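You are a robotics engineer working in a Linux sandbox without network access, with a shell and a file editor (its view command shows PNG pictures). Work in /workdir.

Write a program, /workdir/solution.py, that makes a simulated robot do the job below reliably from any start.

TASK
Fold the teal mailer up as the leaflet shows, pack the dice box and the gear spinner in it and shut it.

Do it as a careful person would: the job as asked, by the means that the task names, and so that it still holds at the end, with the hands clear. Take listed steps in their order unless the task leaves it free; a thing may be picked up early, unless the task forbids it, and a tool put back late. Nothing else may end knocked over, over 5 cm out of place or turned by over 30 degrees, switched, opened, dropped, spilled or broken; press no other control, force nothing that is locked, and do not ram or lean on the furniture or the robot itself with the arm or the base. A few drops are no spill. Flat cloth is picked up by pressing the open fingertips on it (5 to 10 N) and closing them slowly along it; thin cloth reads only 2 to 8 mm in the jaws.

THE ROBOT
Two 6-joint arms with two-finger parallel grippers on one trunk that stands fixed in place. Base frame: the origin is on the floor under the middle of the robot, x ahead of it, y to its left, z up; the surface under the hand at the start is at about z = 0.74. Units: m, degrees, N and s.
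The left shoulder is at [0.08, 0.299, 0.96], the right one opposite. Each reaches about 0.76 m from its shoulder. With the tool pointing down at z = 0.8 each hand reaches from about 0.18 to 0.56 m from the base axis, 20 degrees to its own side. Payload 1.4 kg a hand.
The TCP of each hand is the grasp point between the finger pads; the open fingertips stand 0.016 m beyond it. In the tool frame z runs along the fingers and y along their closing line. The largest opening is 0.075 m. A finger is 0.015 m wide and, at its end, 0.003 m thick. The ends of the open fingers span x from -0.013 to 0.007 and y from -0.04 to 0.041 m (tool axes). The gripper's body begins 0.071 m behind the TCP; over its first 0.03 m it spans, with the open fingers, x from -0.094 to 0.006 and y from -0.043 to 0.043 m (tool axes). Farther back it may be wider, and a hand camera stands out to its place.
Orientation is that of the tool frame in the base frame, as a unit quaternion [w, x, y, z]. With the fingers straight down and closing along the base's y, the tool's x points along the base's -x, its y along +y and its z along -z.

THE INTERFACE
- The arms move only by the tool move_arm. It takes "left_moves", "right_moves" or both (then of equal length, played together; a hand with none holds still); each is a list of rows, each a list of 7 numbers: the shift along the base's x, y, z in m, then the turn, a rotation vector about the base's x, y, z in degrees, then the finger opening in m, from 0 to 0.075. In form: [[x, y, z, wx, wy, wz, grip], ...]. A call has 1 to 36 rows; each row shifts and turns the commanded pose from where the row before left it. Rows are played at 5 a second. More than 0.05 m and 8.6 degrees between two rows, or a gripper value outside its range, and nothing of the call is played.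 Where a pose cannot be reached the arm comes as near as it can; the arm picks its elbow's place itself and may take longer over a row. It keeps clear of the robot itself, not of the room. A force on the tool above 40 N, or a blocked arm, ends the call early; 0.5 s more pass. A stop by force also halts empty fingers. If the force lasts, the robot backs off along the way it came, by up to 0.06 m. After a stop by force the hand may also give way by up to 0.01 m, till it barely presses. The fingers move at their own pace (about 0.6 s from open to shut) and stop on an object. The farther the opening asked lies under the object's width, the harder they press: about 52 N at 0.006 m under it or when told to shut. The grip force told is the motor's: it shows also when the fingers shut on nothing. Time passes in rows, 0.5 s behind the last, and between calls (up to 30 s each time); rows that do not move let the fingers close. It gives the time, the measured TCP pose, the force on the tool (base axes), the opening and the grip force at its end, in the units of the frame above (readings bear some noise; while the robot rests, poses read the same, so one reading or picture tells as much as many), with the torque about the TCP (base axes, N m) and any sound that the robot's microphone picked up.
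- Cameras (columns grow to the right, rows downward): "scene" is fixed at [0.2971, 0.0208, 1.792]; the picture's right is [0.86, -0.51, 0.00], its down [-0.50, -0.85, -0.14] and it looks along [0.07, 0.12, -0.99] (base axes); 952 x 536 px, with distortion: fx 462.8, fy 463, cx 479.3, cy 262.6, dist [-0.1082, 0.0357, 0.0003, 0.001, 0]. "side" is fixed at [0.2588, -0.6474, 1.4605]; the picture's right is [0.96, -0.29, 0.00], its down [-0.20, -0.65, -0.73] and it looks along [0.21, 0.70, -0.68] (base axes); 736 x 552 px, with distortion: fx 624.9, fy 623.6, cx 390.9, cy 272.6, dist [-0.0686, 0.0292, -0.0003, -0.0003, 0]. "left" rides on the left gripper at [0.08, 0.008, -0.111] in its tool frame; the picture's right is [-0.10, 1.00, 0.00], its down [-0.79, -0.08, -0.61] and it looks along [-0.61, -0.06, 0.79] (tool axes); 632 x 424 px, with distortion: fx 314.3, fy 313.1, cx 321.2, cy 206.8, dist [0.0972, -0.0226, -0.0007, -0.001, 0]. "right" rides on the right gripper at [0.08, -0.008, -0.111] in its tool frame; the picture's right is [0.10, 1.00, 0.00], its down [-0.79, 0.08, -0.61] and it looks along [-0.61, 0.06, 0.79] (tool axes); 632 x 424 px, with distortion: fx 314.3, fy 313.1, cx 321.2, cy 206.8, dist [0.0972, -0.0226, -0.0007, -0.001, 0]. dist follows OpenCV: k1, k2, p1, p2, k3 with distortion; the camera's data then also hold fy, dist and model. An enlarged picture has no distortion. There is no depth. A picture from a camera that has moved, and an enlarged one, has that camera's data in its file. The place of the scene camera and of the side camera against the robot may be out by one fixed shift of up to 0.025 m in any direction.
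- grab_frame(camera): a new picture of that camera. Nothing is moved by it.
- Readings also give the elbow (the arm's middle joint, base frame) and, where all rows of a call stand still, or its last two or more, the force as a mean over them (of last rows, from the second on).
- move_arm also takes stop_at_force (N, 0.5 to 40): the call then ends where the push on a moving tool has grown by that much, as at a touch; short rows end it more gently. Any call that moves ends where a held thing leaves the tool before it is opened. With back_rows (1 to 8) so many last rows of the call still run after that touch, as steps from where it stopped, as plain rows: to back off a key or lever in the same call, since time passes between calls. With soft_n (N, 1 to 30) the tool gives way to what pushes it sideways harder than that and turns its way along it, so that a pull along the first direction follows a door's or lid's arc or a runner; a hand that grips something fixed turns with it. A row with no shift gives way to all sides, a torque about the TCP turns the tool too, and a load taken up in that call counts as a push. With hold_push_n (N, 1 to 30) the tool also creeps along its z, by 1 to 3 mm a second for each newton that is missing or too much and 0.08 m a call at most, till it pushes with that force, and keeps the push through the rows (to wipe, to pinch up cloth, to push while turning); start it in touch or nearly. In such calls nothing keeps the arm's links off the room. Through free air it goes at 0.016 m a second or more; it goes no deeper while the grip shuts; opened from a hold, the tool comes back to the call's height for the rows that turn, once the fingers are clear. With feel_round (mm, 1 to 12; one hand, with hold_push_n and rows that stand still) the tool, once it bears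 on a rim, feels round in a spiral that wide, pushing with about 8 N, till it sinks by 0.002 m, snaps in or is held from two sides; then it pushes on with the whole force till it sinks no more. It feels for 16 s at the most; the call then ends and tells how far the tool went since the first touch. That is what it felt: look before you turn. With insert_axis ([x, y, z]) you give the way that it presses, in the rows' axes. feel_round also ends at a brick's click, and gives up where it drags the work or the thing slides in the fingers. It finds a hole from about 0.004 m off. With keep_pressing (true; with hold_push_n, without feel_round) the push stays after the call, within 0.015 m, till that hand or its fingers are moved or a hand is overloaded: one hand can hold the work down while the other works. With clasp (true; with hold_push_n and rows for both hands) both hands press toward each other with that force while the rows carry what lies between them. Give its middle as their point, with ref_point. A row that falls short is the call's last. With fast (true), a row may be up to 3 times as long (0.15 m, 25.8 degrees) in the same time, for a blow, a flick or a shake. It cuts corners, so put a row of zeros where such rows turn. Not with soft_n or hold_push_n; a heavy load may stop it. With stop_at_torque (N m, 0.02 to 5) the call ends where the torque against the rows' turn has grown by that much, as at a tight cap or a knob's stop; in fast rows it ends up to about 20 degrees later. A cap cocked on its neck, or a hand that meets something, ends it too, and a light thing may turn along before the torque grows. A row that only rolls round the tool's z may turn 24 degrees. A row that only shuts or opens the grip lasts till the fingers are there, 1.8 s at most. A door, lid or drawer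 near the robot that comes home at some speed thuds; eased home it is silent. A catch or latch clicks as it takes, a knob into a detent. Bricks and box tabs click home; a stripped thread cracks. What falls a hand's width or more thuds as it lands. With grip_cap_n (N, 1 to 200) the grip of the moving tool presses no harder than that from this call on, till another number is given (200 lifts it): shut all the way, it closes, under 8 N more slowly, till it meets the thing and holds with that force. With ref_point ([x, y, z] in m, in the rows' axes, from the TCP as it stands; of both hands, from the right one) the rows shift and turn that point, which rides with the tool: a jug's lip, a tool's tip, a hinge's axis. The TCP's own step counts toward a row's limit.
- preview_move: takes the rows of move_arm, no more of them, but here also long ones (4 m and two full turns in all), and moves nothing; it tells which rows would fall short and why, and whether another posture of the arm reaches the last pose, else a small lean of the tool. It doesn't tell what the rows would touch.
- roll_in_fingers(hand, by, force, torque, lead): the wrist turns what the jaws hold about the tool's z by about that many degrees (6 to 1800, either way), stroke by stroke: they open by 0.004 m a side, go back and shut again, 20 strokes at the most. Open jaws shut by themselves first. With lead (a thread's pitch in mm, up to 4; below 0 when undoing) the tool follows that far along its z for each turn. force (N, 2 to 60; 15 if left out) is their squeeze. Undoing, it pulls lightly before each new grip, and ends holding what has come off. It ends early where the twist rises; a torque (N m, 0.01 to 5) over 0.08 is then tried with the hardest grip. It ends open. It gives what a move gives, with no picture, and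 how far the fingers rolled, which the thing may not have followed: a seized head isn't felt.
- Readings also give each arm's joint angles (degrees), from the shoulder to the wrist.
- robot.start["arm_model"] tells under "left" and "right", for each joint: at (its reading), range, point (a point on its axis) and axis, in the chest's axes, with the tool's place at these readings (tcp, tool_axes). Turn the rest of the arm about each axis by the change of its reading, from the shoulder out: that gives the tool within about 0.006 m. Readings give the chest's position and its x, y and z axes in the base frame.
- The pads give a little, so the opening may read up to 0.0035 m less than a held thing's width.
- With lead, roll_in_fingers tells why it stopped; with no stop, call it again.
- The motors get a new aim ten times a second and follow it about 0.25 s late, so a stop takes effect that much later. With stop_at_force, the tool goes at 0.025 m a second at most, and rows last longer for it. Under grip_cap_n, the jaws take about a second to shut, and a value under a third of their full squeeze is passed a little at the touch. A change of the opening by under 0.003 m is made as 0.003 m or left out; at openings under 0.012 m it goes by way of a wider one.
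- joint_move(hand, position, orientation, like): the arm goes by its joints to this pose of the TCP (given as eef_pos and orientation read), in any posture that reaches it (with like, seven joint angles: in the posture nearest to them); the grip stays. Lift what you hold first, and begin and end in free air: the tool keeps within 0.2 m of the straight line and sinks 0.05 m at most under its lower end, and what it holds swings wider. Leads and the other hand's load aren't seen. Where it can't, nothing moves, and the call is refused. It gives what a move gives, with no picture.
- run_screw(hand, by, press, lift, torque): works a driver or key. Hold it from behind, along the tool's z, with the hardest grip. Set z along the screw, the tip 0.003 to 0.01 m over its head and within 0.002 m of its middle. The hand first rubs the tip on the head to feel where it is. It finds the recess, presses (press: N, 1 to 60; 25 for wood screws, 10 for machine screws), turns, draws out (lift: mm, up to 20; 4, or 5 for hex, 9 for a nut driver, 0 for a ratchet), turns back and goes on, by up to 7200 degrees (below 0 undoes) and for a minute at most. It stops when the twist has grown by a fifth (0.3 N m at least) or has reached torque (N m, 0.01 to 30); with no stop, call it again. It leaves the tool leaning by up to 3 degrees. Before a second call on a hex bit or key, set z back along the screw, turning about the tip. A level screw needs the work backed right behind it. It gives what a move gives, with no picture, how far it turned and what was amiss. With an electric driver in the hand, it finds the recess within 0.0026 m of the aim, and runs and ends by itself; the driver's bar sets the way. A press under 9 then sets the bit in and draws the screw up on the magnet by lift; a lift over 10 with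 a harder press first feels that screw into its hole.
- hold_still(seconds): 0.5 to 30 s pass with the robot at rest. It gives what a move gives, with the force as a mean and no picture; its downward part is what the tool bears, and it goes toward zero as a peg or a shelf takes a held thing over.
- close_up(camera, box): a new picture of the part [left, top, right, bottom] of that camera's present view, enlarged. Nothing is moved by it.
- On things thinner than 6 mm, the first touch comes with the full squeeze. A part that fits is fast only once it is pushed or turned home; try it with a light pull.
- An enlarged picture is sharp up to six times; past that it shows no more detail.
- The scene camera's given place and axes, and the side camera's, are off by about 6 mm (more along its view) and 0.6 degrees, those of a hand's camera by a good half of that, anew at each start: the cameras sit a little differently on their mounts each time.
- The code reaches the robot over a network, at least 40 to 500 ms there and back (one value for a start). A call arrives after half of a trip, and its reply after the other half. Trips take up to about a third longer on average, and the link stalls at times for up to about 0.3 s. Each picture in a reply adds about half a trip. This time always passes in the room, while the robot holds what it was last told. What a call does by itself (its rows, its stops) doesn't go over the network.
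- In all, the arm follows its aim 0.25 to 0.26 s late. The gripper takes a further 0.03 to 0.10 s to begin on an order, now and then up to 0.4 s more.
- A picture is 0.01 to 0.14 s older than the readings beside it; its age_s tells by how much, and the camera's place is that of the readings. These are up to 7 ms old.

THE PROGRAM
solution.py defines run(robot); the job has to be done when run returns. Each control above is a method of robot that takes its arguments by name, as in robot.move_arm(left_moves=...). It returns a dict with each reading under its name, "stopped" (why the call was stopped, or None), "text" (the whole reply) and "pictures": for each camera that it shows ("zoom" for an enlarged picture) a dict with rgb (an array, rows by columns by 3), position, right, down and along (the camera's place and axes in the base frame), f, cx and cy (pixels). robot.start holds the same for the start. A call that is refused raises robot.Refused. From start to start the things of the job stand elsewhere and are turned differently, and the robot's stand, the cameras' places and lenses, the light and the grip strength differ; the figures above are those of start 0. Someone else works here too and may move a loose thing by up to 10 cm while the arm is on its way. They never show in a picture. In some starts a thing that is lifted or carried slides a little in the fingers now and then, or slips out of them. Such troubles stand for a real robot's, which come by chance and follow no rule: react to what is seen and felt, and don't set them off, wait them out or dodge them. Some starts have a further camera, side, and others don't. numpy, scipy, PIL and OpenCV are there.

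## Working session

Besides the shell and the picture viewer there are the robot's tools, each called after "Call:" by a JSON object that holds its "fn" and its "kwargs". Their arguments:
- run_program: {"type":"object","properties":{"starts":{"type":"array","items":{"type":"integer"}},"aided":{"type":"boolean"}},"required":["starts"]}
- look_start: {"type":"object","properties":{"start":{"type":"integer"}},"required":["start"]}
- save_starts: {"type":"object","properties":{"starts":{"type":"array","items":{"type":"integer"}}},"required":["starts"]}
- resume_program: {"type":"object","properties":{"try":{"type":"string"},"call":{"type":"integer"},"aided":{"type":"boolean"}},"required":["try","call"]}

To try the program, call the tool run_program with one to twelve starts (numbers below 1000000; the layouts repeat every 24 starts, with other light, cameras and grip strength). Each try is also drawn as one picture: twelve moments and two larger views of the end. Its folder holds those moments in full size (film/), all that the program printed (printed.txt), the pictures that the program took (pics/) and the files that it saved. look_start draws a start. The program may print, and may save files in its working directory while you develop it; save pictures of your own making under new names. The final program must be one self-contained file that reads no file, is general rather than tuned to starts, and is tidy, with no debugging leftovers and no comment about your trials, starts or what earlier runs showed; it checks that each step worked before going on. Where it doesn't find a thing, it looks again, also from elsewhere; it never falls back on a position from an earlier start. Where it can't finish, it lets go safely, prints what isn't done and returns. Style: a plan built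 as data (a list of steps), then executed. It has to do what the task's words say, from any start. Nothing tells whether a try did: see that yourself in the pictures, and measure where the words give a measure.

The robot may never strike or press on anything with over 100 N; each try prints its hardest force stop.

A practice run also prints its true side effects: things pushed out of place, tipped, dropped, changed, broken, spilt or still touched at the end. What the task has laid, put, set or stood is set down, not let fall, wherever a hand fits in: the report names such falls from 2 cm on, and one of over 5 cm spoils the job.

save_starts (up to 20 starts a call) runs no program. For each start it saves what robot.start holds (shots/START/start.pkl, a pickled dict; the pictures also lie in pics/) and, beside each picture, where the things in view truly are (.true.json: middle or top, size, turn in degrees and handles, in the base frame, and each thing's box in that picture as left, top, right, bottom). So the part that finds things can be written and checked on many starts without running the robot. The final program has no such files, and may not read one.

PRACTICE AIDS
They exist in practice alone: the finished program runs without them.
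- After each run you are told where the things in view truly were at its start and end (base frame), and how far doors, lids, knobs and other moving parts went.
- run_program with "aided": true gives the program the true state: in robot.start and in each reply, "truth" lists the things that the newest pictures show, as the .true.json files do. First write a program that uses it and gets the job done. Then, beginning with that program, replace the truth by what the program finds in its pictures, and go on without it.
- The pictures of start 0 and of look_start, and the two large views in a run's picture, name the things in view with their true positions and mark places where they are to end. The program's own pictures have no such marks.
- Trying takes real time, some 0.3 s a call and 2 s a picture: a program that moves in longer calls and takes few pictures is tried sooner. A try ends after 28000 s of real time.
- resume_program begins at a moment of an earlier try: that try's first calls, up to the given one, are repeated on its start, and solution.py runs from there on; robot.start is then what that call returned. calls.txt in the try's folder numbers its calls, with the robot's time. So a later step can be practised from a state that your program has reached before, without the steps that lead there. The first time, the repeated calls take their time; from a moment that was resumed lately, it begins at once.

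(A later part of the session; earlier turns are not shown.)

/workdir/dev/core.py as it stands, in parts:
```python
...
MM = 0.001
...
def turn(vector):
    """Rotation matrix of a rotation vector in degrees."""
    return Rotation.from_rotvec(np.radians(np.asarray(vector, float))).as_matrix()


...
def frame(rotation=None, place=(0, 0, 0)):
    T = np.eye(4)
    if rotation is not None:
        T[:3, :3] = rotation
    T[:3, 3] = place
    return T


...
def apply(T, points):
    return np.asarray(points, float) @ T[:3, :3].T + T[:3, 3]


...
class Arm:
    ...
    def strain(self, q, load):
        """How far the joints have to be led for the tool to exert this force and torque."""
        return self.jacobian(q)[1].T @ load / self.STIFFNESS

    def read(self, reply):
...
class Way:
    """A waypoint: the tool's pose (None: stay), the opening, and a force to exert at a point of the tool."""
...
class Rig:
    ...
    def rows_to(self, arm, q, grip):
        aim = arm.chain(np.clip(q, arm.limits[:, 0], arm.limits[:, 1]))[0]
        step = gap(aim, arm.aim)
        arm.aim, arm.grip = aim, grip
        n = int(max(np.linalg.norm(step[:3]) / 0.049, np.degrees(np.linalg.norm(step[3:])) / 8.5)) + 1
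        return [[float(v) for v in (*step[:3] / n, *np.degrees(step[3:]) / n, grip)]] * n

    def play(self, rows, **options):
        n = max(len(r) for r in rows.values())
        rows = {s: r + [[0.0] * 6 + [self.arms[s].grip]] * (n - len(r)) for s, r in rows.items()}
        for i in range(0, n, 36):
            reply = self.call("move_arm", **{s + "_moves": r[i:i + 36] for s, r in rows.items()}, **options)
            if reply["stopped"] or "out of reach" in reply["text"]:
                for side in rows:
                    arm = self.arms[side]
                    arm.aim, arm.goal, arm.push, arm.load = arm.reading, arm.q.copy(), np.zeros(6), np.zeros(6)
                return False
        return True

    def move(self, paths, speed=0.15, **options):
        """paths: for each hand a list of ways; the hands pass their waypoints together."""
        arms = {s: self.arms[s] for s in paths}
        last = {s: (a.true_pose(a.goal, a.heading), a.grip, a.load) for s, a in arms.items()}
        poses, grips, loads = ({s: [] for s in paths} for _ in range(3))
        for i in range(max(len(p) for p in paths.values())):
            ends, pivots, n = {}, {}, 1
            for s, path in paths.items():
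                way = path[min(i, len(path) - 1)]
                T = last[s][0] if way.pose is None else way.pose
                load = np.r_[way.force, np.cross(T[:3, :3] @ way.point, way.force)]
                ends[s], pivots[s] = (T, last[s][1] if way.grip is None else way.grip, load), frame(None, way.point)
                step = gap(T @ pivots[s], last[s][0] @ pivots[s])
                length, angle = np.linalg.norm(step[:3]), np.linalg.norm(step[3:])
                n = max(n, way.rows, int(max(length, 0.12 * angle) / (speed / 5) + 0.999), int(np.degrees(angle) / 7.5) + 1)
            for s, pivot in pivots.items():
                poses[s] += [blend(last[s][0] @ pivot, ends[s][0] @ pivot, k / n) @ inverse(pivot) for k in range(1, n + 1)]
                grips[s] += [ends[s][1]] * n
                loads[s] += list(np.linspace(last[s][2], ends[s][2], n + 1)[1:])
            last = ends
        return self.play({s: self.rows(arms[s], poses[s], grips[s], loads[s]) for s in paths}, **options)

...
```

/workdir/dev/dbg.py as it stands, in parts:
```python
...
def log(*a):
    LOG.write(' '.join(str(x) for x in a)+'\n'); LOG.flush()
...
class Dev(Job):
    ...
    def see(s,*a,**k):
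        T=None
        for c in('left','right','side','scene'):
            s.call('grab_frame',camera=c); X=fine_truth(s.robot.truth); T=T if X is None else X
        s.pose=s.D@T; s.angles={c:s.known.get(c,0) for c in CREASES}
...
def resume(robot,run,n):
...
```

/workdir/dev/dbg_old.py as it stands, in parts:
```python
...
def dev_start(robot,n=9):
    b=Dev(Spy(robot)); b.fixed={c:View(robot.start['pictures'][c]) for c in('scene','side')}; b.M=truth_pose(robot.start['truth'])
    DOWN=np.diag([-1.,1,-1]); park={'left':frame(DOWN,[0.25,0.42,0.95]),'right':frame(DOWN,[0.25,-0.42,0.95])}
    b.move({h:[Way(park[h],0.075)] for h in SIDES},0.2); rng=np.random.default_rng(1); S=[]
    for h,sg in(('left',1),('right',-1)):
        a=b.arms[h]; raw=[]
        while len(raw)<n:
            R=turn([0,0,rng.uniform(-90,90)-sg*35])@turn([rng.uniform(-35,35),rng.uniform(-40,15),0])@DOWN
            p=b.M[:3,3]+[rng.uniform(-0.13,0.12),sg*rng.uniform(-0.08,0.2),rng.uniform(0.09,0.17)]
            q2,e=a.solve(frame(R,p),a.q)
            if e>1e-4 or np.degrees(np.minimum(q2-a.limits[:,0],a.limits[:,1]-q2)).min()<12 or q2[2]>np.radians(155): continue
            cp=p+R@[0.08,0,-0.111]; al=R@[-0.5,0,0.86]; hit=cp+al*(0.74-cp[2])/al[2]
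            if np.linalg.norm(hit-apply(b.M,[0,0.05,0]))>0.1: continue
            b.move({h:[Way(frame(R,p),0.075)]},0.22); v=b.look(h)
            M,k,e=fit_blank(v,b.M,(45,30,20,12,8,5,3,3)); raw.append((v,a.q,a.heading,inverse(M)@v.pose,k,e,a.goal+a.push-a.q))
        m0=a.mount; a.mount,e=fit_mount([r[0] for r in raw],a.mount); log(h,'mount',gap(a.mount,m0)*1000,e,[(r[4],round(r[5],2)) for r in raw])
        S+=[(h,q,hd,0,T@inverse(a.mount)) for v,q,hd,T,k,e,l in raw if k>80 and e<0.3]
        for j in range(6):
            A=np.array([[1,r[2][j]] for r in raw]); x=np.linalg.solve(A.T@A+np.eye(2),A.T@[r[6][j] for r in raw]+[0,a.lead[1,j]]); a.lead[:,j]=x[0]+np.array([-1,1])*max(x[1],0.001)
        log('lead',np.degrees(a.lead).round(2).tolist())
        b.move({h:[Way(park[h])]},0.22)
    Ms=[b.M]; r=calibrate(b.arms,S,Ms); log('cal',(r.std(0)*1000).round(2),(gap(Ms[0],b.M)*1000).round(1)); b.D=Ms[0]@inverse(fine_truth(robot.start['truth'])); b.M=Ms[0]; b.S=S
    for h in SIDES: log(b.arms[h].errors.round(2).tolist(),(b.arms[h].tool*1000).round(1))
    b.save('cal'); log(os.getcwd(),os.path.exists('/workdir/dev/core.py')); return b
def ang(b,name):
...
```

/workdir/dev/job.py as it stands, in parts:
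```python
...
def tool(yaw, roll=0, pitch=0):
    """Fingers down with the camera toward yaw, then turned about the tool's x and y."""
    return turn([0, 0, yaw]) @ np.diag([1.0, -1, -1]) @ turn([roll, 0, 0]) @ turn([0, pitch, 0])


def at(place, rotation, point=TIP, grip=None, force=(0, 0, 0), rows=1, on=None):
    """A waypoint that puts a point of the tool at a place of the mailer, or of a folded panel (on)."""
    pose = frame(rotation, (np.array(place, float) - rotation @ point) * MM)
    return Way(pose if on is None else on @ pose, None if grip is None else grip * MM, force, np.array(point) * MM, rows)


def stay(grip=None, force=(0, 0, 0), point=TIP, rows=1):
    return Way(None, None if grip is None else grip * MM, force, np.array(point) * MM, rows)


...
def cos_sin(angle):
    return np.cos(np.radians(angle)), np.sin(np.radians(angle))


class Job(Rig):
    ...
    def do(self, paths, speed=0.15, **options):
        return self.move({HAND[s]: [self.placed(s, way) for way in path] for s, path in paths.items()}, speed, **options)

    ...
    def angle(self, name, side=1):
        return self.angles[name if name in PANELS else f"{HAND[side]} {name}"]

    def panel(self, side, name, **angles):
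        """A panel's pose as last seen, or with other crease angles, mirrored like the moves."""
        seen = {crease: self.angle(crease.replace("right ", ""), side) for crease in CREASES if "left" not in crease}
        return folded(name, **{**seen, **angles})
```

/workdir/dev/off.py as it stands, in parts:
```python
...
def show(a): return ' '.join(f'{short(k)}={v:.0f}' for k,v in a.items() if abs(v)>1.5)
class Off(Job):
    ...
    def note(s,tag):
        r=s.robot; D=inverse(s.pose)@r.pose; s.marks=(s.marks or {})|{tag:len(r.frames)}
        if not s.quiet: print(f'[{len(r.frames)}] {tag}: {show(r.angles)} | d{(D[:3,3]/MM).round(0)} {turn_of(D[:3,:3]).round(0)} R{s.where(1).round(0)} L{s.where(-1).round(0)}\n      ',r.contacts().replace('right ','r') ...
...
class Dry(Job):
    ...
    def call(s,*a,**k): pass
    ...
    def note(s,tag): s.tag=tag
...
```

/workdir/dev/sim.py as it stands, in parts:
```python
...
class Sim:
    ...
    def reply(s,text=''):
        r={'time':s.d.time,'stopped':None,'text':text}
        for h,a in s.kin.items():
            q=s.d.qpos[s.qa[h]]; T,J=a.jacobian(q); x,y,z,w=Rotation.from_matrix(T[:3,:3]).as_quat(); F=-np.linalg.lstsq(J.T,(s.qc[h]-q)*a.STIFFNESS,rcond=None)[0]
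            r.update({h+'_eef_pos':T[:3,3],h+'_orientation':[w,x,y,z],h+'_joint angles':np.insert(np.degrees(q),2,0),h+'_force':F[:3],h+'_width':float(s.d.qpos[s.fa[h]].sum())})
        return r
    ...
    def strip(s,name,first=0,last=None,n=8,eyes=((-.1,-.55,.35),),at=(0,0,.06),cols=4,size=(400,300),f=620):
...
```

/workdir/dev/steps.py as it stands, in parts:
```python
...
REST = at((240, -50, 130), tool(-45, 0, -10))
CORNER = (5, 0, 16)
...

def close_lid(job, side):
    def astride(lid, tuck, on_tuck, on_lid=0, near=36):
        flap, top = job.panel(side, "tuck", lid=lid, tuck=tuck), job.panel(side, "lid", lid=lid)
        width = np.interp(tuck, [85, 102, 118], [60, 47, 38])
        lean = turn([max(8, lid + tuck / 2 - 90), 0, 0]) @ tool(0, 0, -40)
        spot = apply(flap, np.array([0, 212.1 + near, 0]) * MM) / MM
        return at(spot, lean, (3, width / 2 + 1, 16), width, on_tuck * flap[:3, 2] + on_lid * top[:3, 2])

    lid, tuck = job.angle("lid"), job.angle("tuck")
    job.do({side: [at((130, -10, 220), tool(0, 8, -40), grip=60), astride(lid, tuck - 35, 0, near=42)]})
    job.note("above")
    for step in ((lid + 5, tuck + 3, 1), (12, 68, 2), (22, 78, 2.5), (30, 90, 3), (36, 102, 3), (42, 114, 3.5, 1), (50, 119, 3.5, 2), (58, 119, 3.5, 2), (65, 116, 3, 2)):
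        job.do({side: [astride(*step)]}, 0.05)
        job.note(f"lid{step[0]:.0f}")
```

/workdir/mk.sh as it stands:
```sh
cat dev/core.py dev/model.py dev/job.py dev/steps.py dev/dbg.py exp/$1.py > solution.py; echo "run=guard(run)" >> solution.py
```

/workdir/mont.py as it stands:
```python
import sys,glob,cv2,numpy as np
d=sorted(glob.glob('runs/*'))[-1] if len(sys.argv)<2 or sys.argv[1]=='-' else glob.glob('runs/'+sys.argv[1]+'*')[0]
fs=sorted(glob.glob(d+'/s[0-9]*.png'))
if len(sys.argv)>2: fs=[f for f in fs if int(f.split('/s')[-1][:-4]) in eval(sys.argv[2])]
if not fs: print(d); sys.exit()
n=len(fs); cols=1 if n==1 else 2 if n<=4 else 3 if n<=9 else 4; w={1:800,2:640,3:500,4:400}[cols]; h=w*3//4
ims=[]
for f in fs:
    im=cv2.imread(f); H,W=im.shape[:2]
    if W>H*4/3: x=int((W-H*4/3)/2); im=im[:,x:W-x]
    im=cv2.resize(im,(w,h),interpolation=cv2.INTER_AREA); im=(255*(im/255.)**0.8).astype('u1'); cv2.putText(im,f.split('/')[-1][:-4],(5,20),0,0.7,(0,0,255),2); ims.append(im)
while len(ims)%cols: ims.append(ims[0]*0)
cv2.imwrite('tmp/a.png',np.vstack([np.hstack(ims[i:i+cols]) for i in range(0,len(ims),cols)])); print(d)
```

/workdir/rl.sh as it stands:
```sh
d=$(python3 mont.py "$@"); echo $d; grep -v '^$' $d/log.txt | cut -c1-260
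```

Call:
{"fn": "resume_program", "kwargs": {"try": "046_start22", "call": 349, "aided": true}}

```text
start 22: the program ran to its end; ended at 644 s after 61 calls; force stops 0; side effects: order box lid is still touched; order box flap is still touched; order box right side is still touched; order box right roll is still touched; picture: runs/047_start22/film.png
truly, at the start (base frame, m): teal mailer middle [0.38, 0.037, 0.741], turned -85.0 degrees; dice box middle [0.351, -0.26, 0.749], turned 95.0 degrees; teal mailer inside top [0.384, 0.037, 0.743], turned -85.0 degrees; gear spinner middle [0.537, 0.261, 0.748], turned 26.0 degrees; teal mailer right inner wall middle [0.397, -0.143, 0.741], turned to -0.0 degrees (shut 90.0, open 0.0); teal mailer right wall top middle [0.394, -0.11, 0.741], turned to -0.0 degrees (shut 90.0, open 0.0); teal mailer right outer wall middle [0.391, -0.076, 0.741], turned to -0.0 degrees (shut 90.0, open 0.0); teal mailer right front ear middle [0.309, -0.072, 0.741], turned to -0.0 degrees (shut 90.0, open 0.0); teal mailer right back ear middle [0.47, -0.058, 0.741], turned to 0.0 degrees (shut 90.0, open 0.0); teal mailer front wall middle [0.299, 0.03, 0.741], turned to 0.0 degrees (shut 90.0, open 0.0); teal mailer right lid wing middle [0.551, -0.042, 0.741], turned to 0.0 degrees (shut 90.0, open 0.0); teal mailer back wall middle [0.462, 0.045, 0.741], turned to -0.0 degrees (shut 90.0, open 0.0); teal mailer lid middle [0.542, 0.052, 0.741], turned to -0.0 degrees (shut 90.0, open 0.0); teal mailer left inner wall middle [0.364, 0.217, 0.741], turned to -0.0 degrees (shut 90.0, open 0.0); teal mailer left front ear middle [0.291, 0.132, 0.741], turned to -0.0 degrees (shut 90.0, open 0.0); teal mailer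 left outer wall middle [0.37, 0.151, 0.741], turned to -0.0 degrees (shut 90.0, open 0.0)
truly, at the end (base frame, m): teal mailer middle [0.419, -0.011, 0.741], turned -92.0 degrees; dice box middle [0.351, -0.275, 0.749], turned 90.0 degrees; teal mailer inside top [0.423, -0.011, 0.743], turned -92.0 degrees; gear spinner middle [0.537, 0.261, 0.748], turned 26.0 degrees; teal mailer tuck flap middle [0.412, -0.011, 0.868], turned to 115.7 degrees (shut 90.0, open 0.0); teal mailer right wall top middle [0.416, -0.091, 0.802], turned to 93.0 degrees (shut 90.0, open 0.0); teal mailer right lid wing middle [0.43, -0.08, 0.836], turned to 100.3 degrees (shut 90.0, open 0.0); teal mailer right outer wall middle [0.416, -0.094, 0.772], turned to 90.4 degrees (shut 90.0, open 0.0); teal mailer lid middle [0.451, -0.012, 0.846], turned to 33.2 degrees (shut 90.0, open 0.0); teal mailer right inner wall middle [0.416, -0.087, 0.772], turned to 86.3 degrees (shut 90.0, open 0.0); teal mailer right front ear middle [0.387, -0.09, 0.771], turned to 90.2 degrees (shut 90.0, open 0.0); teal mailer right back ear middle [0.447, -0.092, 0.772], turned to 90.3 degrees (shut 90.0, open 0.0); teal mailer left lid wing middle [0.435, 0.056, 0.836], turned to 100.0 degrees (shut 90.0, open 0.0); teal mailer left wall top middle [0.422, 0.069, 0.803], turned to 80.7 degrees (shut 90.0, open 0.0); teal mailer front wall middle [0.367, -0.009, 0.772], turned to 90.1 degrees (shut 90.0, open 0.0); teal mailer back wall middle [0.473, -0.013, 0.772], turned to 85.3 degrees (shut 90.0, open 0.0)
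truly, parts that move: teal mailer right inner wall turns from 90 (shut) to 0 (open) degrees: -0 at the start, -0 to 87.3 on the way, 86.3 at the end; teal mailer right wall top turns from 90 (shut) to 0 (open) degrees: -0 at the start, -0 to 94.1 on the way, 93 at the end; teal mailer right outer wall turns from 90 (shut) to 0 (open) degrees: -0 at the start, -0 to 90.4 on the way, 90.4 at the end; teal mailer right front ear turns from 90 (shut) to 0 (open) degrees: -0 at the start, -0 to 90.2 on the way, 90.2 at the end; teal mailer right back ear turns from 90 (shut) to 0 (open) degrees: 0 at the start, 0 to 90.3 on the way, 90.3 at the end; teal mailer front wall turns from 90 (shut) to 0 (open) degrees: 0 at the start, 0 to 90.1 on the way, 90.1 at the end; teal mailer right lid wing turns from 90 (shut) to 0 (open) degrees: 0 at the start, 0 to 172 on the way, 100.3 at the end; teal mailer back wall turns from 90 (shut) to 0 (open) degrees: -0 at the start, -0 to 91.2 on the way, 85.3 at the end
```

```bash
cd /workdir; sh rl.sh
```

```text
runs/047_start22
[355] 532s side held: li=100 front=90 back=89 rt=93 | d1,1,0[(1, 0)] L(75,-16,38) F(2,1,12) w9
[357] 537s gripped: rw=20 | d1,1,-1[(1, 0)] R(97,52,120) F(0,-3,1) w2
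[358] 541s twisted: rw=111 | d1,1,-1[(1, 0)] R(63,38,125) F(3,-2,1) w2
[359] 545s let go: rw=55 | d1,1,-1[(1, 0)] R(104,9,169) F(-2,0,-1) w35
[360] 548s behind:  | d0,0,-1[(1, 0)] R(107,58,117) F(0,-3,1) w40
[361] 551s round: rw=165 lid=-11 | d0,1,0[(1, 1)] R(32,58,118) F(1,-2,0) w14
[363] 556s flat: rw=172 lid=-9 | d0,1,-1[(2, 1)]
[364] 560s wing: rw=100 | d0,0,-1[(1, 0)]
[371] 571s side held: ri=87 li=99 | d1,-1,0 R(81,-16,39) F(1,-3,14) w9
[373] 576s gripped: lw=12 | d1,-1,0[(1, 0)] L(97,55,121) F(-1,-1,1) w2
[374] 580s twisted: lw=111 | d1,-1,0 L(61,37,125) F(-4,-3,2) w2
[375] 584s let go: lw=55 | d1,0,0 L(103,7,168) F(0,0,-1) w35
[376] 587s behind:  | d1,0,0 L(105,57,116) F(1,-3,-1) w40
[377] 589s round: lw=168 lid=-10 | d1,0,0[(1, 0)] L(30,58,115) F(-1,-4,1) w12
[379] 594s flat: lw=172 lid=-9 | d2,0,0
[380] 599s wing: lw=100 | d2,0,0
[386] 605s gripped: tuck=12 lid=-8 | d0,0,0 L(14,65,190) F(-2,-1,1) w2
[388] 614s twisted: tuck=111 lid=-40 back=86 | d0,1,-1[(1, 0)] L(13,98,146) F(-2,-2,3) w2
[389] 619s tuck: rt=94 back=90 lid=-16 tuck=64 | d0,1,0
[394] 623s ready: rt=93 ri=86 | d0,0,0
front=90 back=90 lid=-16 tuck=64 lfe=90 lbe=89 lw=100 lo=90 lt=81 li=99 rfe=90 rbe=90 rw=100 ro=90 rt=93 ri=86
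[396] 628s side pressed:  | d0,0,0 R(81,-5,63) F(1,-1,12) w55
[397] 632s above:  | d0,0,0[(1, 0)] L(-7,101,207) F(-2,-6,-2) w60
[398] 633s lid-11: tuck=74 lid=-11 back=90 | d0,0,0 L(-5,72,186) F(1,4,1) w60
[399] 635s lid12: tuck=80 lid=12 | d0,0,0 L(-5,25,167) F(0,1,1) w60
[400] 636s lid22: tuck=88 lid=20 | d0,0,0 L(-6,13,155) F(0,1,3) w60
snap1 
[402] 637s lid30: tuck=101 lid=12 | d0,0,0 L(-4,5,138) F(2,2,2) w56
[403] 638s lid36: tuck=112 lid=5 | d0,0,0 L(-6,20,136) F(-3,2,7) w54
[404] 640s lid42: tuck=116 lid=6 back=89 | d0,0,0
snap2 
[406] 641s lid50: lid=15 | d0,0,0 L(-6,11,129) F(-4,-4,10) w54
[407] 642s lid58: lid=26 back=86 | d0,0,0 L(-6,4,123) F(-7,-5,12) w54
snap3 
[409] 644s lid65: lid=33 back=85 | d1,4,0 L(-8,2,118) F(-7,-6,12) w54
snap4 
```

View /workdir/tmp/a.png

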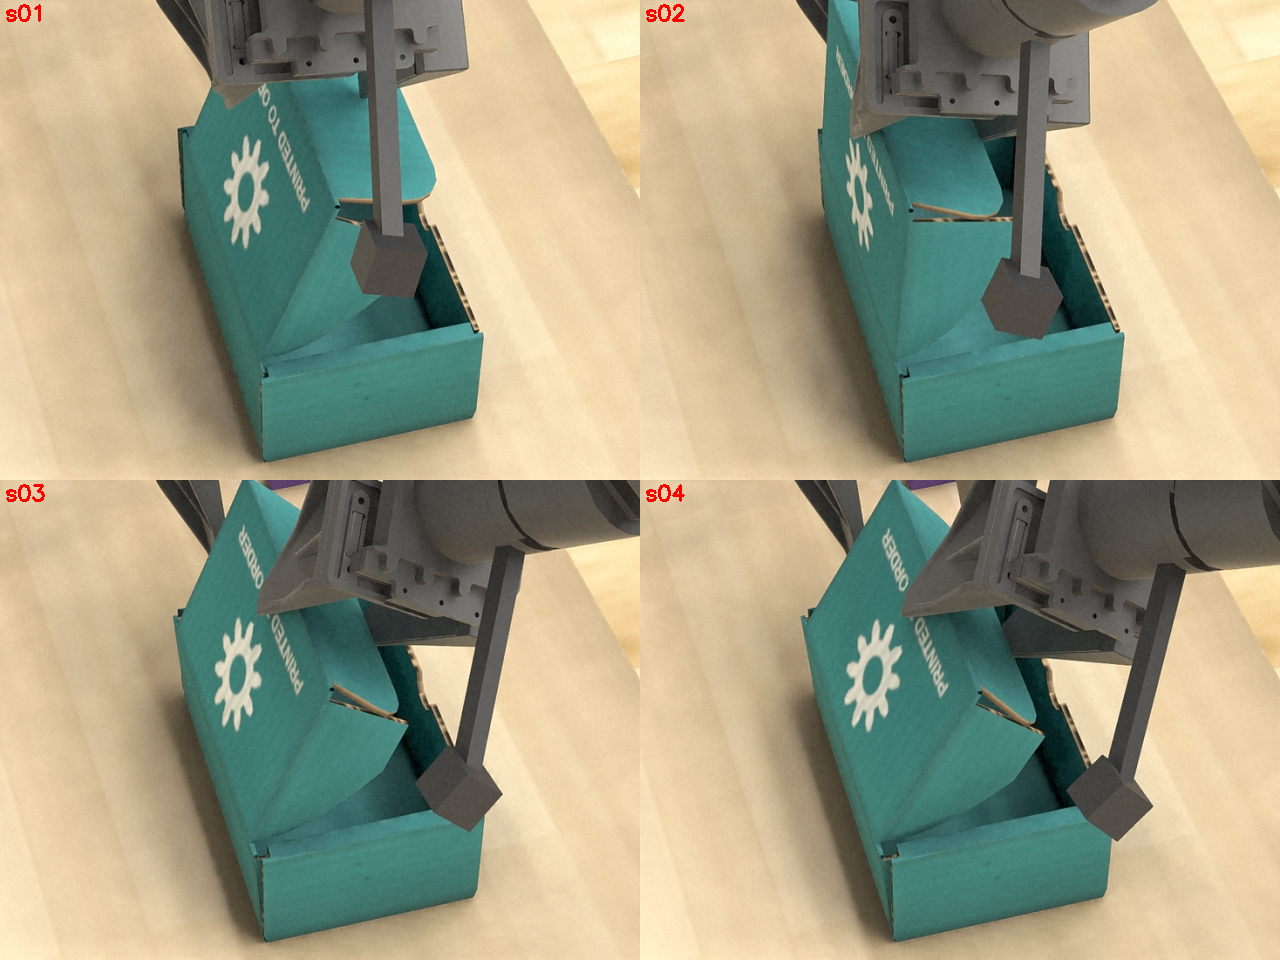

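```bash
cd /workdir; python3 - <<'E'
s=open('/workdir/dev/steps.py').read()
s=s[:s.index('def close_lid')]+'''def close_lid(job, side):
    """With a fingertip on the tuck and the other on the lid, bend the tuck in and lead it behind the front wall."""
    def astride(lid, tuck, on_tuck, on_lid, near=28, slack=0):
        flap, top = job.panel(side, "tuck", lid=lid, tuck=tuck), job.panel(side, "lid", lid=lid)
        roll = max(5, lid + tuck / 2 - 90)
        across, depth = near * np.array(cos_sin(lid + tuck - 90 - roll))
        width = across + max(depth, 0) * np.tan(np.radians(max(lid - roll, 0))) + slack
        spot = apply(flap, np.array([0, 212.1 + near, 0]) * MM) / MM
        return at(spot, turn([roll, 0, 0]) @ tool(0, 0, -40), (3, width / 2 + 1, 16), width, on_tuck * flap[:3, 2] + on_lid * top[:3, 2])

    def pressing(lid, force):
        top = job.panel(side, "lid", lid=lid)
        return at(apply(top, np.array([0, 186, 0]) * MM) / MM, tool(0, 15, -40), (3, -31, 16), 60, force * top[:3, 2])

    lid, tuck = job.angle("lid"), job.angle("tuck")
    first = astride(lid, tuck - 12, 0, 0, slack=20)
    job.do({side: [at((130, -10, 220), tool(0, 8, -40), grip=40), Way(frame(None, (0, 0, 0.04)) @ first.pose, first.grip)]})
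    job.do({side: [first]}, 0.08)
    job.note("above")
    for step in ((lid + 8, tuck + 5, 1.5, 0, 28, 15), (6, 78, 2.5, 0, 28, 8), (18, 88, 3, 0.5), (30, 100, 3.5, 1), (42, 112, 4, 1.5), (50, 119, 4, 2), (59, 119, 4, 2), (68, 114, 4, 2)):
        job.do({side: [astride(*step)]}, 0.05)
        job.note(f"lid{step[0]:.0f}")
    for step in ((72, 3), (81, 5), (90, 8), (90, 14)):
        job.do({side: [pressing(*step)]}, 0.05)
        job.note(f"press{step[1]:.0f}")
    job.do({side: [stay(rows=2), at((30, -30, 130), tool(0, 15, -40)), REST]})
    job.note("closed")
'''
open('/workdir/dev/steps.py','w').write(s)
E
cat > exp/f1.py <<'E'
def run(robot):
    j=resume(robot,'047',396)
    j.snaps=[('lid42','side',(0,0,80),150),('lid68','side',(0,0,80),150),('end','side',(0,0,60),130),('end','scene',(0,0,60),130)]
    close_lid(j,-1)
    j.do({1:[stay(point=CORNER,rows=2),at((130,-5,100),tool(0,0,-62)),REST]}); j.call('hold_still',seconds=10); j.see(); j.note('end'); log(show(j.angles))
E
sh mk.sh f1
```

```text
(no output)
```

Call:
{"fn": "resume_program", "kwargs": {"try": "047_start22", "call": 396, "aided": true}}

```text
start 22: the program ran to its end; ended at 668 s after 25 calls; force stops 0; side effects: none; picture: runs/048_start22/film.png
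truly, at the start (base frame, m): teal mailer middle [0.38, 0.037, 0.741], turned -85.0 degrees; dice box middle [0.351, -0.26, 0.749], turned 95.0 degrees; teal mailer inside top [0.384, 0.037, 0.743], turned -85.0 degrees; gear spinner middle [0.537, 0.261, 0.748], turned 26.0 degrees; teal mailer right inner wall middle [0.397, -0.143, 0.741], turned to -0.0 degrees (shut 90.0, open 0.0); teal mailer right wall top middle [0.394, -0.11, 0.741], turned to -0.0 degrees (shut 90.0, open 0.0); teal mailer right outer wall middle [0.391, -0.076, 0.741], turned to -0.0 degrees (shut 90.0, open 0.0); teal mailer right front ear middle [0.309, -0.072, 0.741], turned to -0.0 degrees (shut 90.0, open 0.0); teal mailer right back ear middle [0.47, -0.058, 0.741], turned to 0.0 degrees (shut 90.0, open 0.0); teal mailer front wall middle [0.299, 0.03, 0.741], turned to 0.0 degrees (shut 90.0, open 0.0); teal mailer right lid wing middle [0.551, -0.042, 0.741], turned to 0.0 degrees (shut 90.0, open 0.0); teal mailer back wall middle [0.462, 0.045, 0.741], turned to -0.0 degrees (shut 90.0, open 0.0); teal mailer lid middle [0.542, 0.052, 0.741], turned to -0.0 degrees (shut 90.0, open 0.0); teal mailer left inner wall middle [0.364, 0.217, 0.741], turned to -0.0 degrees (shut 90.0, open 0.0); teal mailer left front ear middle [0.291, 0.132, 0.741], turned to -0.0 degrees (shut 90.0, open 0.0); teal mailer left outer wall middle [0.37, 0.151, 0.741], turned to -0.0 degrees (shut 90.0, open 0.0)
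truly, at the end (base frame, m): teal mailer middle [0.423, 0.005, 0.741], turned -91.0 degrees; dice box middle [0.351, -0.275, 0.749], turned 90.0 degrees; gear spinner middle [0.537, 0.261, 0.748], turned 26.0 degrees; teal mailer left wall top middle [0.424, 0.085, 0.803], turned to 80.7 degrees (shut 90.0, open 0.0); teal mailer left lid wing middle [0.423, 0.073, 0.82], turned to 99.8 degrees (shut 90.0, open 0.0); teal mailer left front ear middle [0.395, 0.085, 0.77], turned to 89.5 degrees (shut 90.0, open 0.0); teal mailer left outer wall middle [0.424, 0.089, 0.772], turned to 89.6 degrees (shut 90.0, open 0.0); teal mailer left inner wall middle [0.424, 0.081, 0.774], turned to 98.5 degrees (shut 90.0, open 0.0); teal mailer right lid wing middle [0.421, -0.063, 0.82], turned to 100.3 degrees (shut 90.0, open 0.0); teal mailer right wall top middle [0.422, -0.075, 0.802], turned to 92.8 degrees (shut 90.0, open 0.0); teal mailer right outer wall middle [0.422, -0.078, 0.772], turned to 89.6 degrees (shut 90.0, open 0.0); teal mailer right inner wall middle [0.423, -0.071, 0.773], turned to 86.5 degrees (shut 90.0, open 0.0); teal mailer tuck flap middle [0.374, 0.006, 0.86], turned to 61.8 degrees (shut 90.0, open 0.0); teal mailer lid middle [0.437, 0.005, 0.836], turned to 47.1 degrees (shut 90.0, open 0.0); teal mailer front wall middle [0.372, 0.006, 0.772], turned to 90.7 degrees (shut 90.0, open 0.0); teal mailer back wall middle [0.474, 0.005, 0.772], turned to 90.9 degrees (shut 90.0, open 0.0)
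truly, parts that move: teal mailer right inner wall turns from 90 (shut) to 0 (open) degrees: -0 at the start, -0 to 87.3 on the way, 86.5 at the end; teal mailer right wall top turns from 90 (shut) to 0 (open) degrees: -0 at the start, -0 to 94.1 on the way, 92.8 at the end; teal mailer right outer wall turns from 90 (shut) to 0 (open) degrees: -0 at the start, -0 to 90.3 on the way, 89.6 at the end; teal mailer right front ear turns from 90 (shut) to 0 (open) degrees: -0 at the start, -0 to -0 on the way, -0 at the end; teal mailer right back ear turns from 90 (shut) to 0 (open) degrees: 0 at the start, 0 to 89.8 on the way, 89.5 at the end; teal mailer front wall turns from 90 (shut) to 0 (open) degrees: 0 at the start, 0 to 91.3 on the way, 90.7 at the end; teal mailer right lid wing turns from 90 (shut) to 0 (open) degrees: 0 at the start, 0 to 172 on the way, 100.3 at the end; teal mailer back wall turns from 90 (shut) to 0 (open) degrees: -0 at the start, -0 to 91.2 on the way, 90.9 at the end
```

```bash
cd /workdir; sh rl.sh
```

```text
runs/048_start22
[398] 633s above: tuck=66 | d0,0,0 R(81,-4,64) F(0,-1,13) w55 L(-7,84,181) F(1,4,0) w34
[399] 634s lid-8: tuck=74 lid=-7 back=91 | d0,0,0 L(-5,63,177) F(1,4,2) w38
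[400] 636s lid6: tuck=81 lid=10 | d0,0,0 L(-6,31,166) F(2,2,3) w35
[401] 637s lid18: tuck=88 lid=22 | d0,0,0 L(-7,8,154) F(1,2,3) w29
[402] 638s lid30: tuck=109 | d0,0,0 L(-7,3,142) F(0,2,4) w29
[403] 639s lid42: tuck=116 lid=28 | d0,0,0 L(-7,-3,131) F(-2,-2,7) w31
snap1 
[405] 641s lid50: lid=44 back=88 | d0,0,0 L(-6,-14,118) F(-2,-3,7) w29
   !! 406 move_arm stopped in row 2 (left hand): the held thing left the tool; the commanded pose is now the measured one stopped in row 2 (left hand): the held thing left the tool; the commanded pose is now the measured one
[406] 643s lid59: tuck=115 lid=57 back=90 | d-1,10,-4 R(78,4,68) F(0,-1,1) w55 L(-4,-18,103) F(0,-1,2) w28
[407] 644s lid68: tuck=110 lid=62 | d-1,22,-5 L(-4,-13,96) F(0,-1,3) w29
snap2 
[409] 646s press3: tuck=68 lid=79 | d-6,0,2 R(80,4,66) F(0,0,1) w55 L(1,-53,75) F(-1,-1,1) w60
[410] 647s press5: tuck=57 lid=85 | d-6,-1,2 L(2,-55,67) F(-1,1,7) w60
[411] 648s press8: tuck=46 front=91 lid=86 | d-6,-1,2 L(0,-55,64) F(-5,-5,17) w60
[412] 649s press14: tuck=42 | d-6,-1,2 L(-2,-55,64) F(-3,-3,22) w60
[413] 653s closed: lid=50 tuck=62 | d-7,6,1
[419] 667s end: lid=47 | d0,0,0
snap3 snap4 front=91 back=91 lid=47 tuck=62 lfe=90 lbe=89 lw=100 lo=90 lt=81 li=98 rfe=90 rbe=90 rw=100 ro=90 rt=93 ri=86
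```

View /workdir/tmp/a.png

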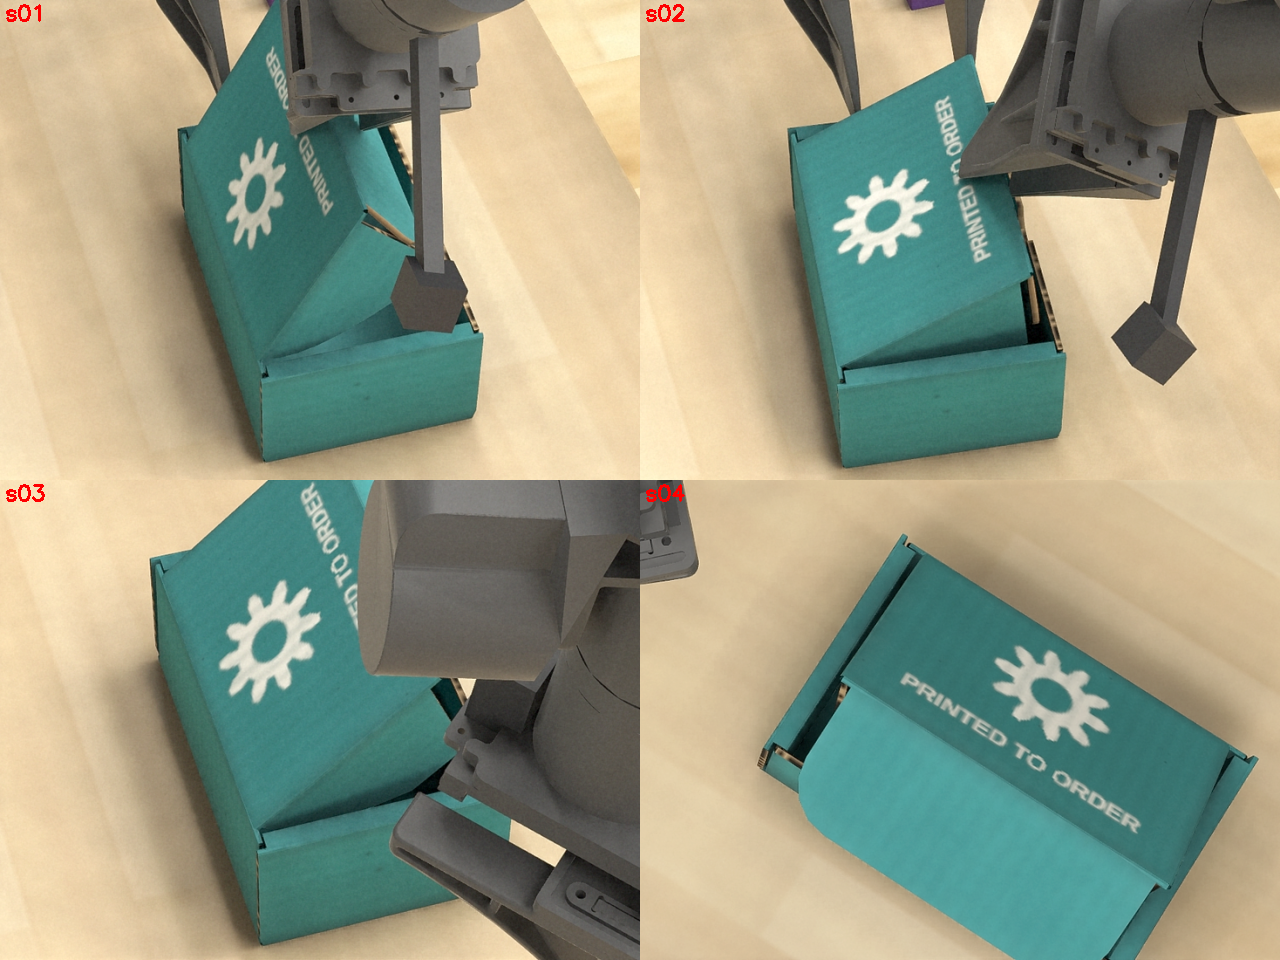

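```bash
cd /workdir
python3 - <<'E'
s=open('/workdir/dev/core.py').read()
old=s[s.index('            if reply["stopped"] or "out of reach"'):s.index('    def move(self, paths')]
new='''            if reply["stopped"] or "out of reach" in reply["text"]:
                self.take_up(rows)
                return False
        return True

    def take_up(self, moved):
        """A stop leaves both hands slack where they are; one that was holding the work takes up its aim again."""
        rows = {}
        for side, arm in self.arms.items():
            arm.aim = arm.reading
            if side in moved:
                arm.goal, arm.push, arm.load = arm.q.copy(), np.zeros(6), np.zeros(6)
            else:
                rows[side + "_moves"] = self.rows_to(arm, arm.goal + arm.push + arm.strain(arm.goal, arm.load), arm.grip)
        if rows:
            self.call("move_arm", **rows)

'''
s=s.replace(old,new); open('/workdir/dev/core.py','w').write(s)
s=open('/workdir/dev/steps.py').read()
s=s.replace("((lid + 8, tuck + 5, 1.5, 0, 28, 15), (6, 78, 2.5, 0, 28, 8), (18, 88, 3, 0.5), (30, 100, 3.5, 1), (42, 112, 4, 1.5), (50, 119, 4, 2), (59, 119, 4, 2), (68, 114, 4, 2))","((lid + 8, tuck + 5, 1, 0, 28, 15), (6, 78, 2, 0, 28, 8), (18, 88, 2.5, 0.7), (30, 97, 2.5, 1.5), (42, 107, 2.5, 2), (50, 113, 3, 2.5), (59, 113, 3, 2.5), (67, 110, 3, 3), (73, 104, 2, 3))")
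s=s.replace("((72, 3), (81, 5), (90, 8), (90, 14))","((76, 3), (83, 5), (90, 8), (90, 14))")
open('/workdir/dev/steps.py','w').write(s)
E
sed -i "s/'lid68'/'lid73'/; s/'lid42'/'lid59'/" exp/f1.py; sh mk.sh f1
```

```text
(no output)
```

Call:
{"fn": "resume_program", "kwargs": {"try": "047_start22", "call": 396, "aided": true}}

```text
start 22: the program ran to its end; ended at 667 s after 26 calls; force stops 0; side effects: none; picture: runs/049_start22/film.png
truly, at the start (base frame, m): teal mailer middle [0.38, 0.037, 0.741], turned -85.0 degrees; dice box middle [0.351, -0.26, 0.749], turned 95.0 degrees; teal mailer inside top [0.384, 0.037, 0.743], turned -85.0 degrees; gear spinner middle [0.537, 0.261, 0.748], turned 26.0 degrees; teal mailer right inner wall middle [0.397, -0.143, 0.741], turned to -0.0 degrees (shut 90.0, open 0.0); teal mailer right wall top middle [0.394, -0.11, 0.741], turned to -0.0 degrees (shut 90.0, open 0.0); teal mailer right outer wall middle [0.391, -0.076, 0.741], turned to -0.0 degrees (shut 90.0, open 0.0); teal mailer right front ear middle [0.309, -0.072, 0.741], turned to -0.0 degrees (shut 90.0, open 0.0); teal mailer right back ear middle [0.47, -0.058, 0.741], turned to 0.0 degrees (shut 90.0, open 0.0); teal mailer front wall middle [0.299, 0.03, 0.741], turned to 0.0 degrees (shut 90.0, open 0.0); teal mailer right lid wing middle [0.551, -0.042, 0.741], turned to 0.0 degrees (shut 90.0, open 0.0); teal mailer back wall middle [0.462, 0.045, 0.741], turned to -0.0 degrees (shut 90.0, open 0.0); teal mailer lid middle [0.542, 0.052, 0.741], turned to -0.0 degrees (shut 90.0, open 0.0); teal mailer left inner wall middle [0.364, 0.217, 0.741], turned to -0.0 degrees (shut 90.0, open 0.0); teal mailer left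 front ear middle [0.291, 0.132, 0.741], turned to -0.0 degrees (shut 90.0, open 0.0); teal mailer left outer wall middle [0.37, 0.151, 0.741], turned to -0.0 degrees (shut 90.0, open 0.0)
truly, at the end (base frame, m): teal mailer middle [0.415, -0.009, 0.741], turned -92.0 degrees; dice box middle [0.351, -0.275, 0.749], turned 90.0 degrees; gear spinner middle [0.537, 0.261, 0.748], turned 26.0 degrees; teal mailer left wall top middle [0.418, 0.071, 0.803], turned to 80.7 degrees (shut 90.0, open 0.0); teal mailer right wall top middle [0.411, -0.089, 0.802], turned to 93.0 degrees (shut 90.0, open 0.0); teal mailer left front ear middle [0.389, 0.072, 0.771], turned to 89.5 degrees (shut 90.0, open 0.0); teal mailer left outer wall middle [0.418, 0.075, 0.772], turned to 89.6 degrees (shut 90.0, open 0.0); teal mailer right outer wall middle [0.411, -0.092, 0.772], turned to 89.6 degrees (shut 90.0, open 0.0); teal mailer left inner wall middle [0.418, 0.068, 0.774], turned to 98.5 degrees (shut 90.0, open 0.0); teal mailer left lid wing middle [0.419, 0.059, 0.778], turned to 99.9 degrees (shut 90.0, open 0.0); teal mailer right inner wall middle [0.412, -0.085, 0.772], turned to 86.3 degrees (shut 90.0, open 0.0); teal mailer right lid wing middle [0.413, -0.077, 0.778], turned to 100.3 degrees (shut 90.0, open 0.0); teal mailer lid middle [0.415, -0.009, 0.8], turned to 91.5 degrees (shut 90.0, open 0.0); teal mailer front wall middle [0.363, -0.007, 0.772], turned to 89.3 degrees (shut 90.0, open 0.0); teal mailer tuck flap middle [0.366, -0.007, 0.771], turned to 88.1 degrees (shut 90.0, open 0.0); teal mailer back wall middle [0.466, -0.011, 0.772], turned to 91.1 degrees (shut 90.0, open 0.0)
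truly, parts that move: teal mailer right inner wall turns from 90 (shut) to 0 (open) degrees: -0 at the start, -0 to 86.3 on the way, 86.3 at the end; teal mailer right wall top turns from 90 (shut) to 0 (open) degrees: -0 at the start, -0 to 93.1 on the way, 93 at the end; teal mailer right outer wall turns from 90 (shut) to 0 (open) degrees: -0 at the start, -0 to 90.2 on the way, 89.6 at the end; teal mailer right front ear turns from 90 (shut) to 0 (open) degrees: -0 at the start, -0 to -0 on the way, -0 at the end; teal mailer right back ear turns from 90 (shut) to 0 (open) degrees: 0 at the start, 0 to 0 on the way, 0 at the end; teal mailer front wall turns from 90 (shut) to 0 (open) degrees: 0 at the start, 0 to 90.1 on the way, 89.3 at the end; teal mailer right lid wing turns from 90 (shut) to 0 (open) degrees: 0 at the start, 0 to 100.3 on the way, 100.3 at the end; teal mailer back wall turns from 90 (shut) to 0 (open) degrees: -0 at the start, -0 to 91.2 on the way, 91.1 at the end
```

```bash
cd /workdir; sh rl.sh
```

```text
runs/049_start22
[398] 633s above: tuck=66 | d0,0,0[(1, 0)] R(81,-4,64) F(0,-1,13) w55 L(-6,83,181) F(2,5,2) w34
[399] 634s lid-8: tuck=71 lid=-8 back=91 | d0,0,0 L(-6,65,179) F(0,3,2) w38
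[400] 635s lid6: tuck=80 lid=8 | d0,0,0 L(-6,33,168) F(2,4,3) w35
[401] 637s lid18: tuck=85 lid=23 | d0,0,0 L(-7,7,155) F(0,2,4) w29
[402] 638s lid30: tuck=99 lid=27 | d0,0,0 L(-7,-5,140) F(1,2,5) w29
[403] 639s lid42: tuck=108 lid=36 | d0,0,0 L(-8,-12,124) F(0,1,3) w34
[404] 640s lid50: tuck=114 lid=49 | d0,0,0 L(-8,-21,111) F(-1,-2,6) w30
[405] 641s lid59: tuck=115 lid=59 | d0,0,0 L(-7,-26,99) F(1,-1,4) w30
snap1 
[407] 643s lid67: tuck=112 lid=71 back=90 | d-1,0,0 L(-7,-32,84) F(1,0,3) w31
[408] 644s lid73: tuck=105 lid=77 | d0,0,0 L(-7,-35,75) F(1,-1,3) w34
snap2 
[410] 646s press3: tuck=98 lid=81 back=91 | d0,0,0 L(-2,-52,72) F(0,0,1) w60
[411] 647s press5: tuck=88 lid=91 | d0,0,0 L(1,-56,59) F(0,3,3) w60
[412] 647s press8:  | d0,0,0
[413] 648s press14:  | d0,0,0
[414] 652s closed:  | d0,0,0[(1, 0)]
[420] 666s end:  | d0,0,0
snap3 snap4 front=89 back=91 lid=92 tuck=88 lfe=90 lbe=89 lw=100 lo=90 lt=81 li=98 rfe=90 rbe=90 rw=100 ro=90 rt=93 ri=86
```

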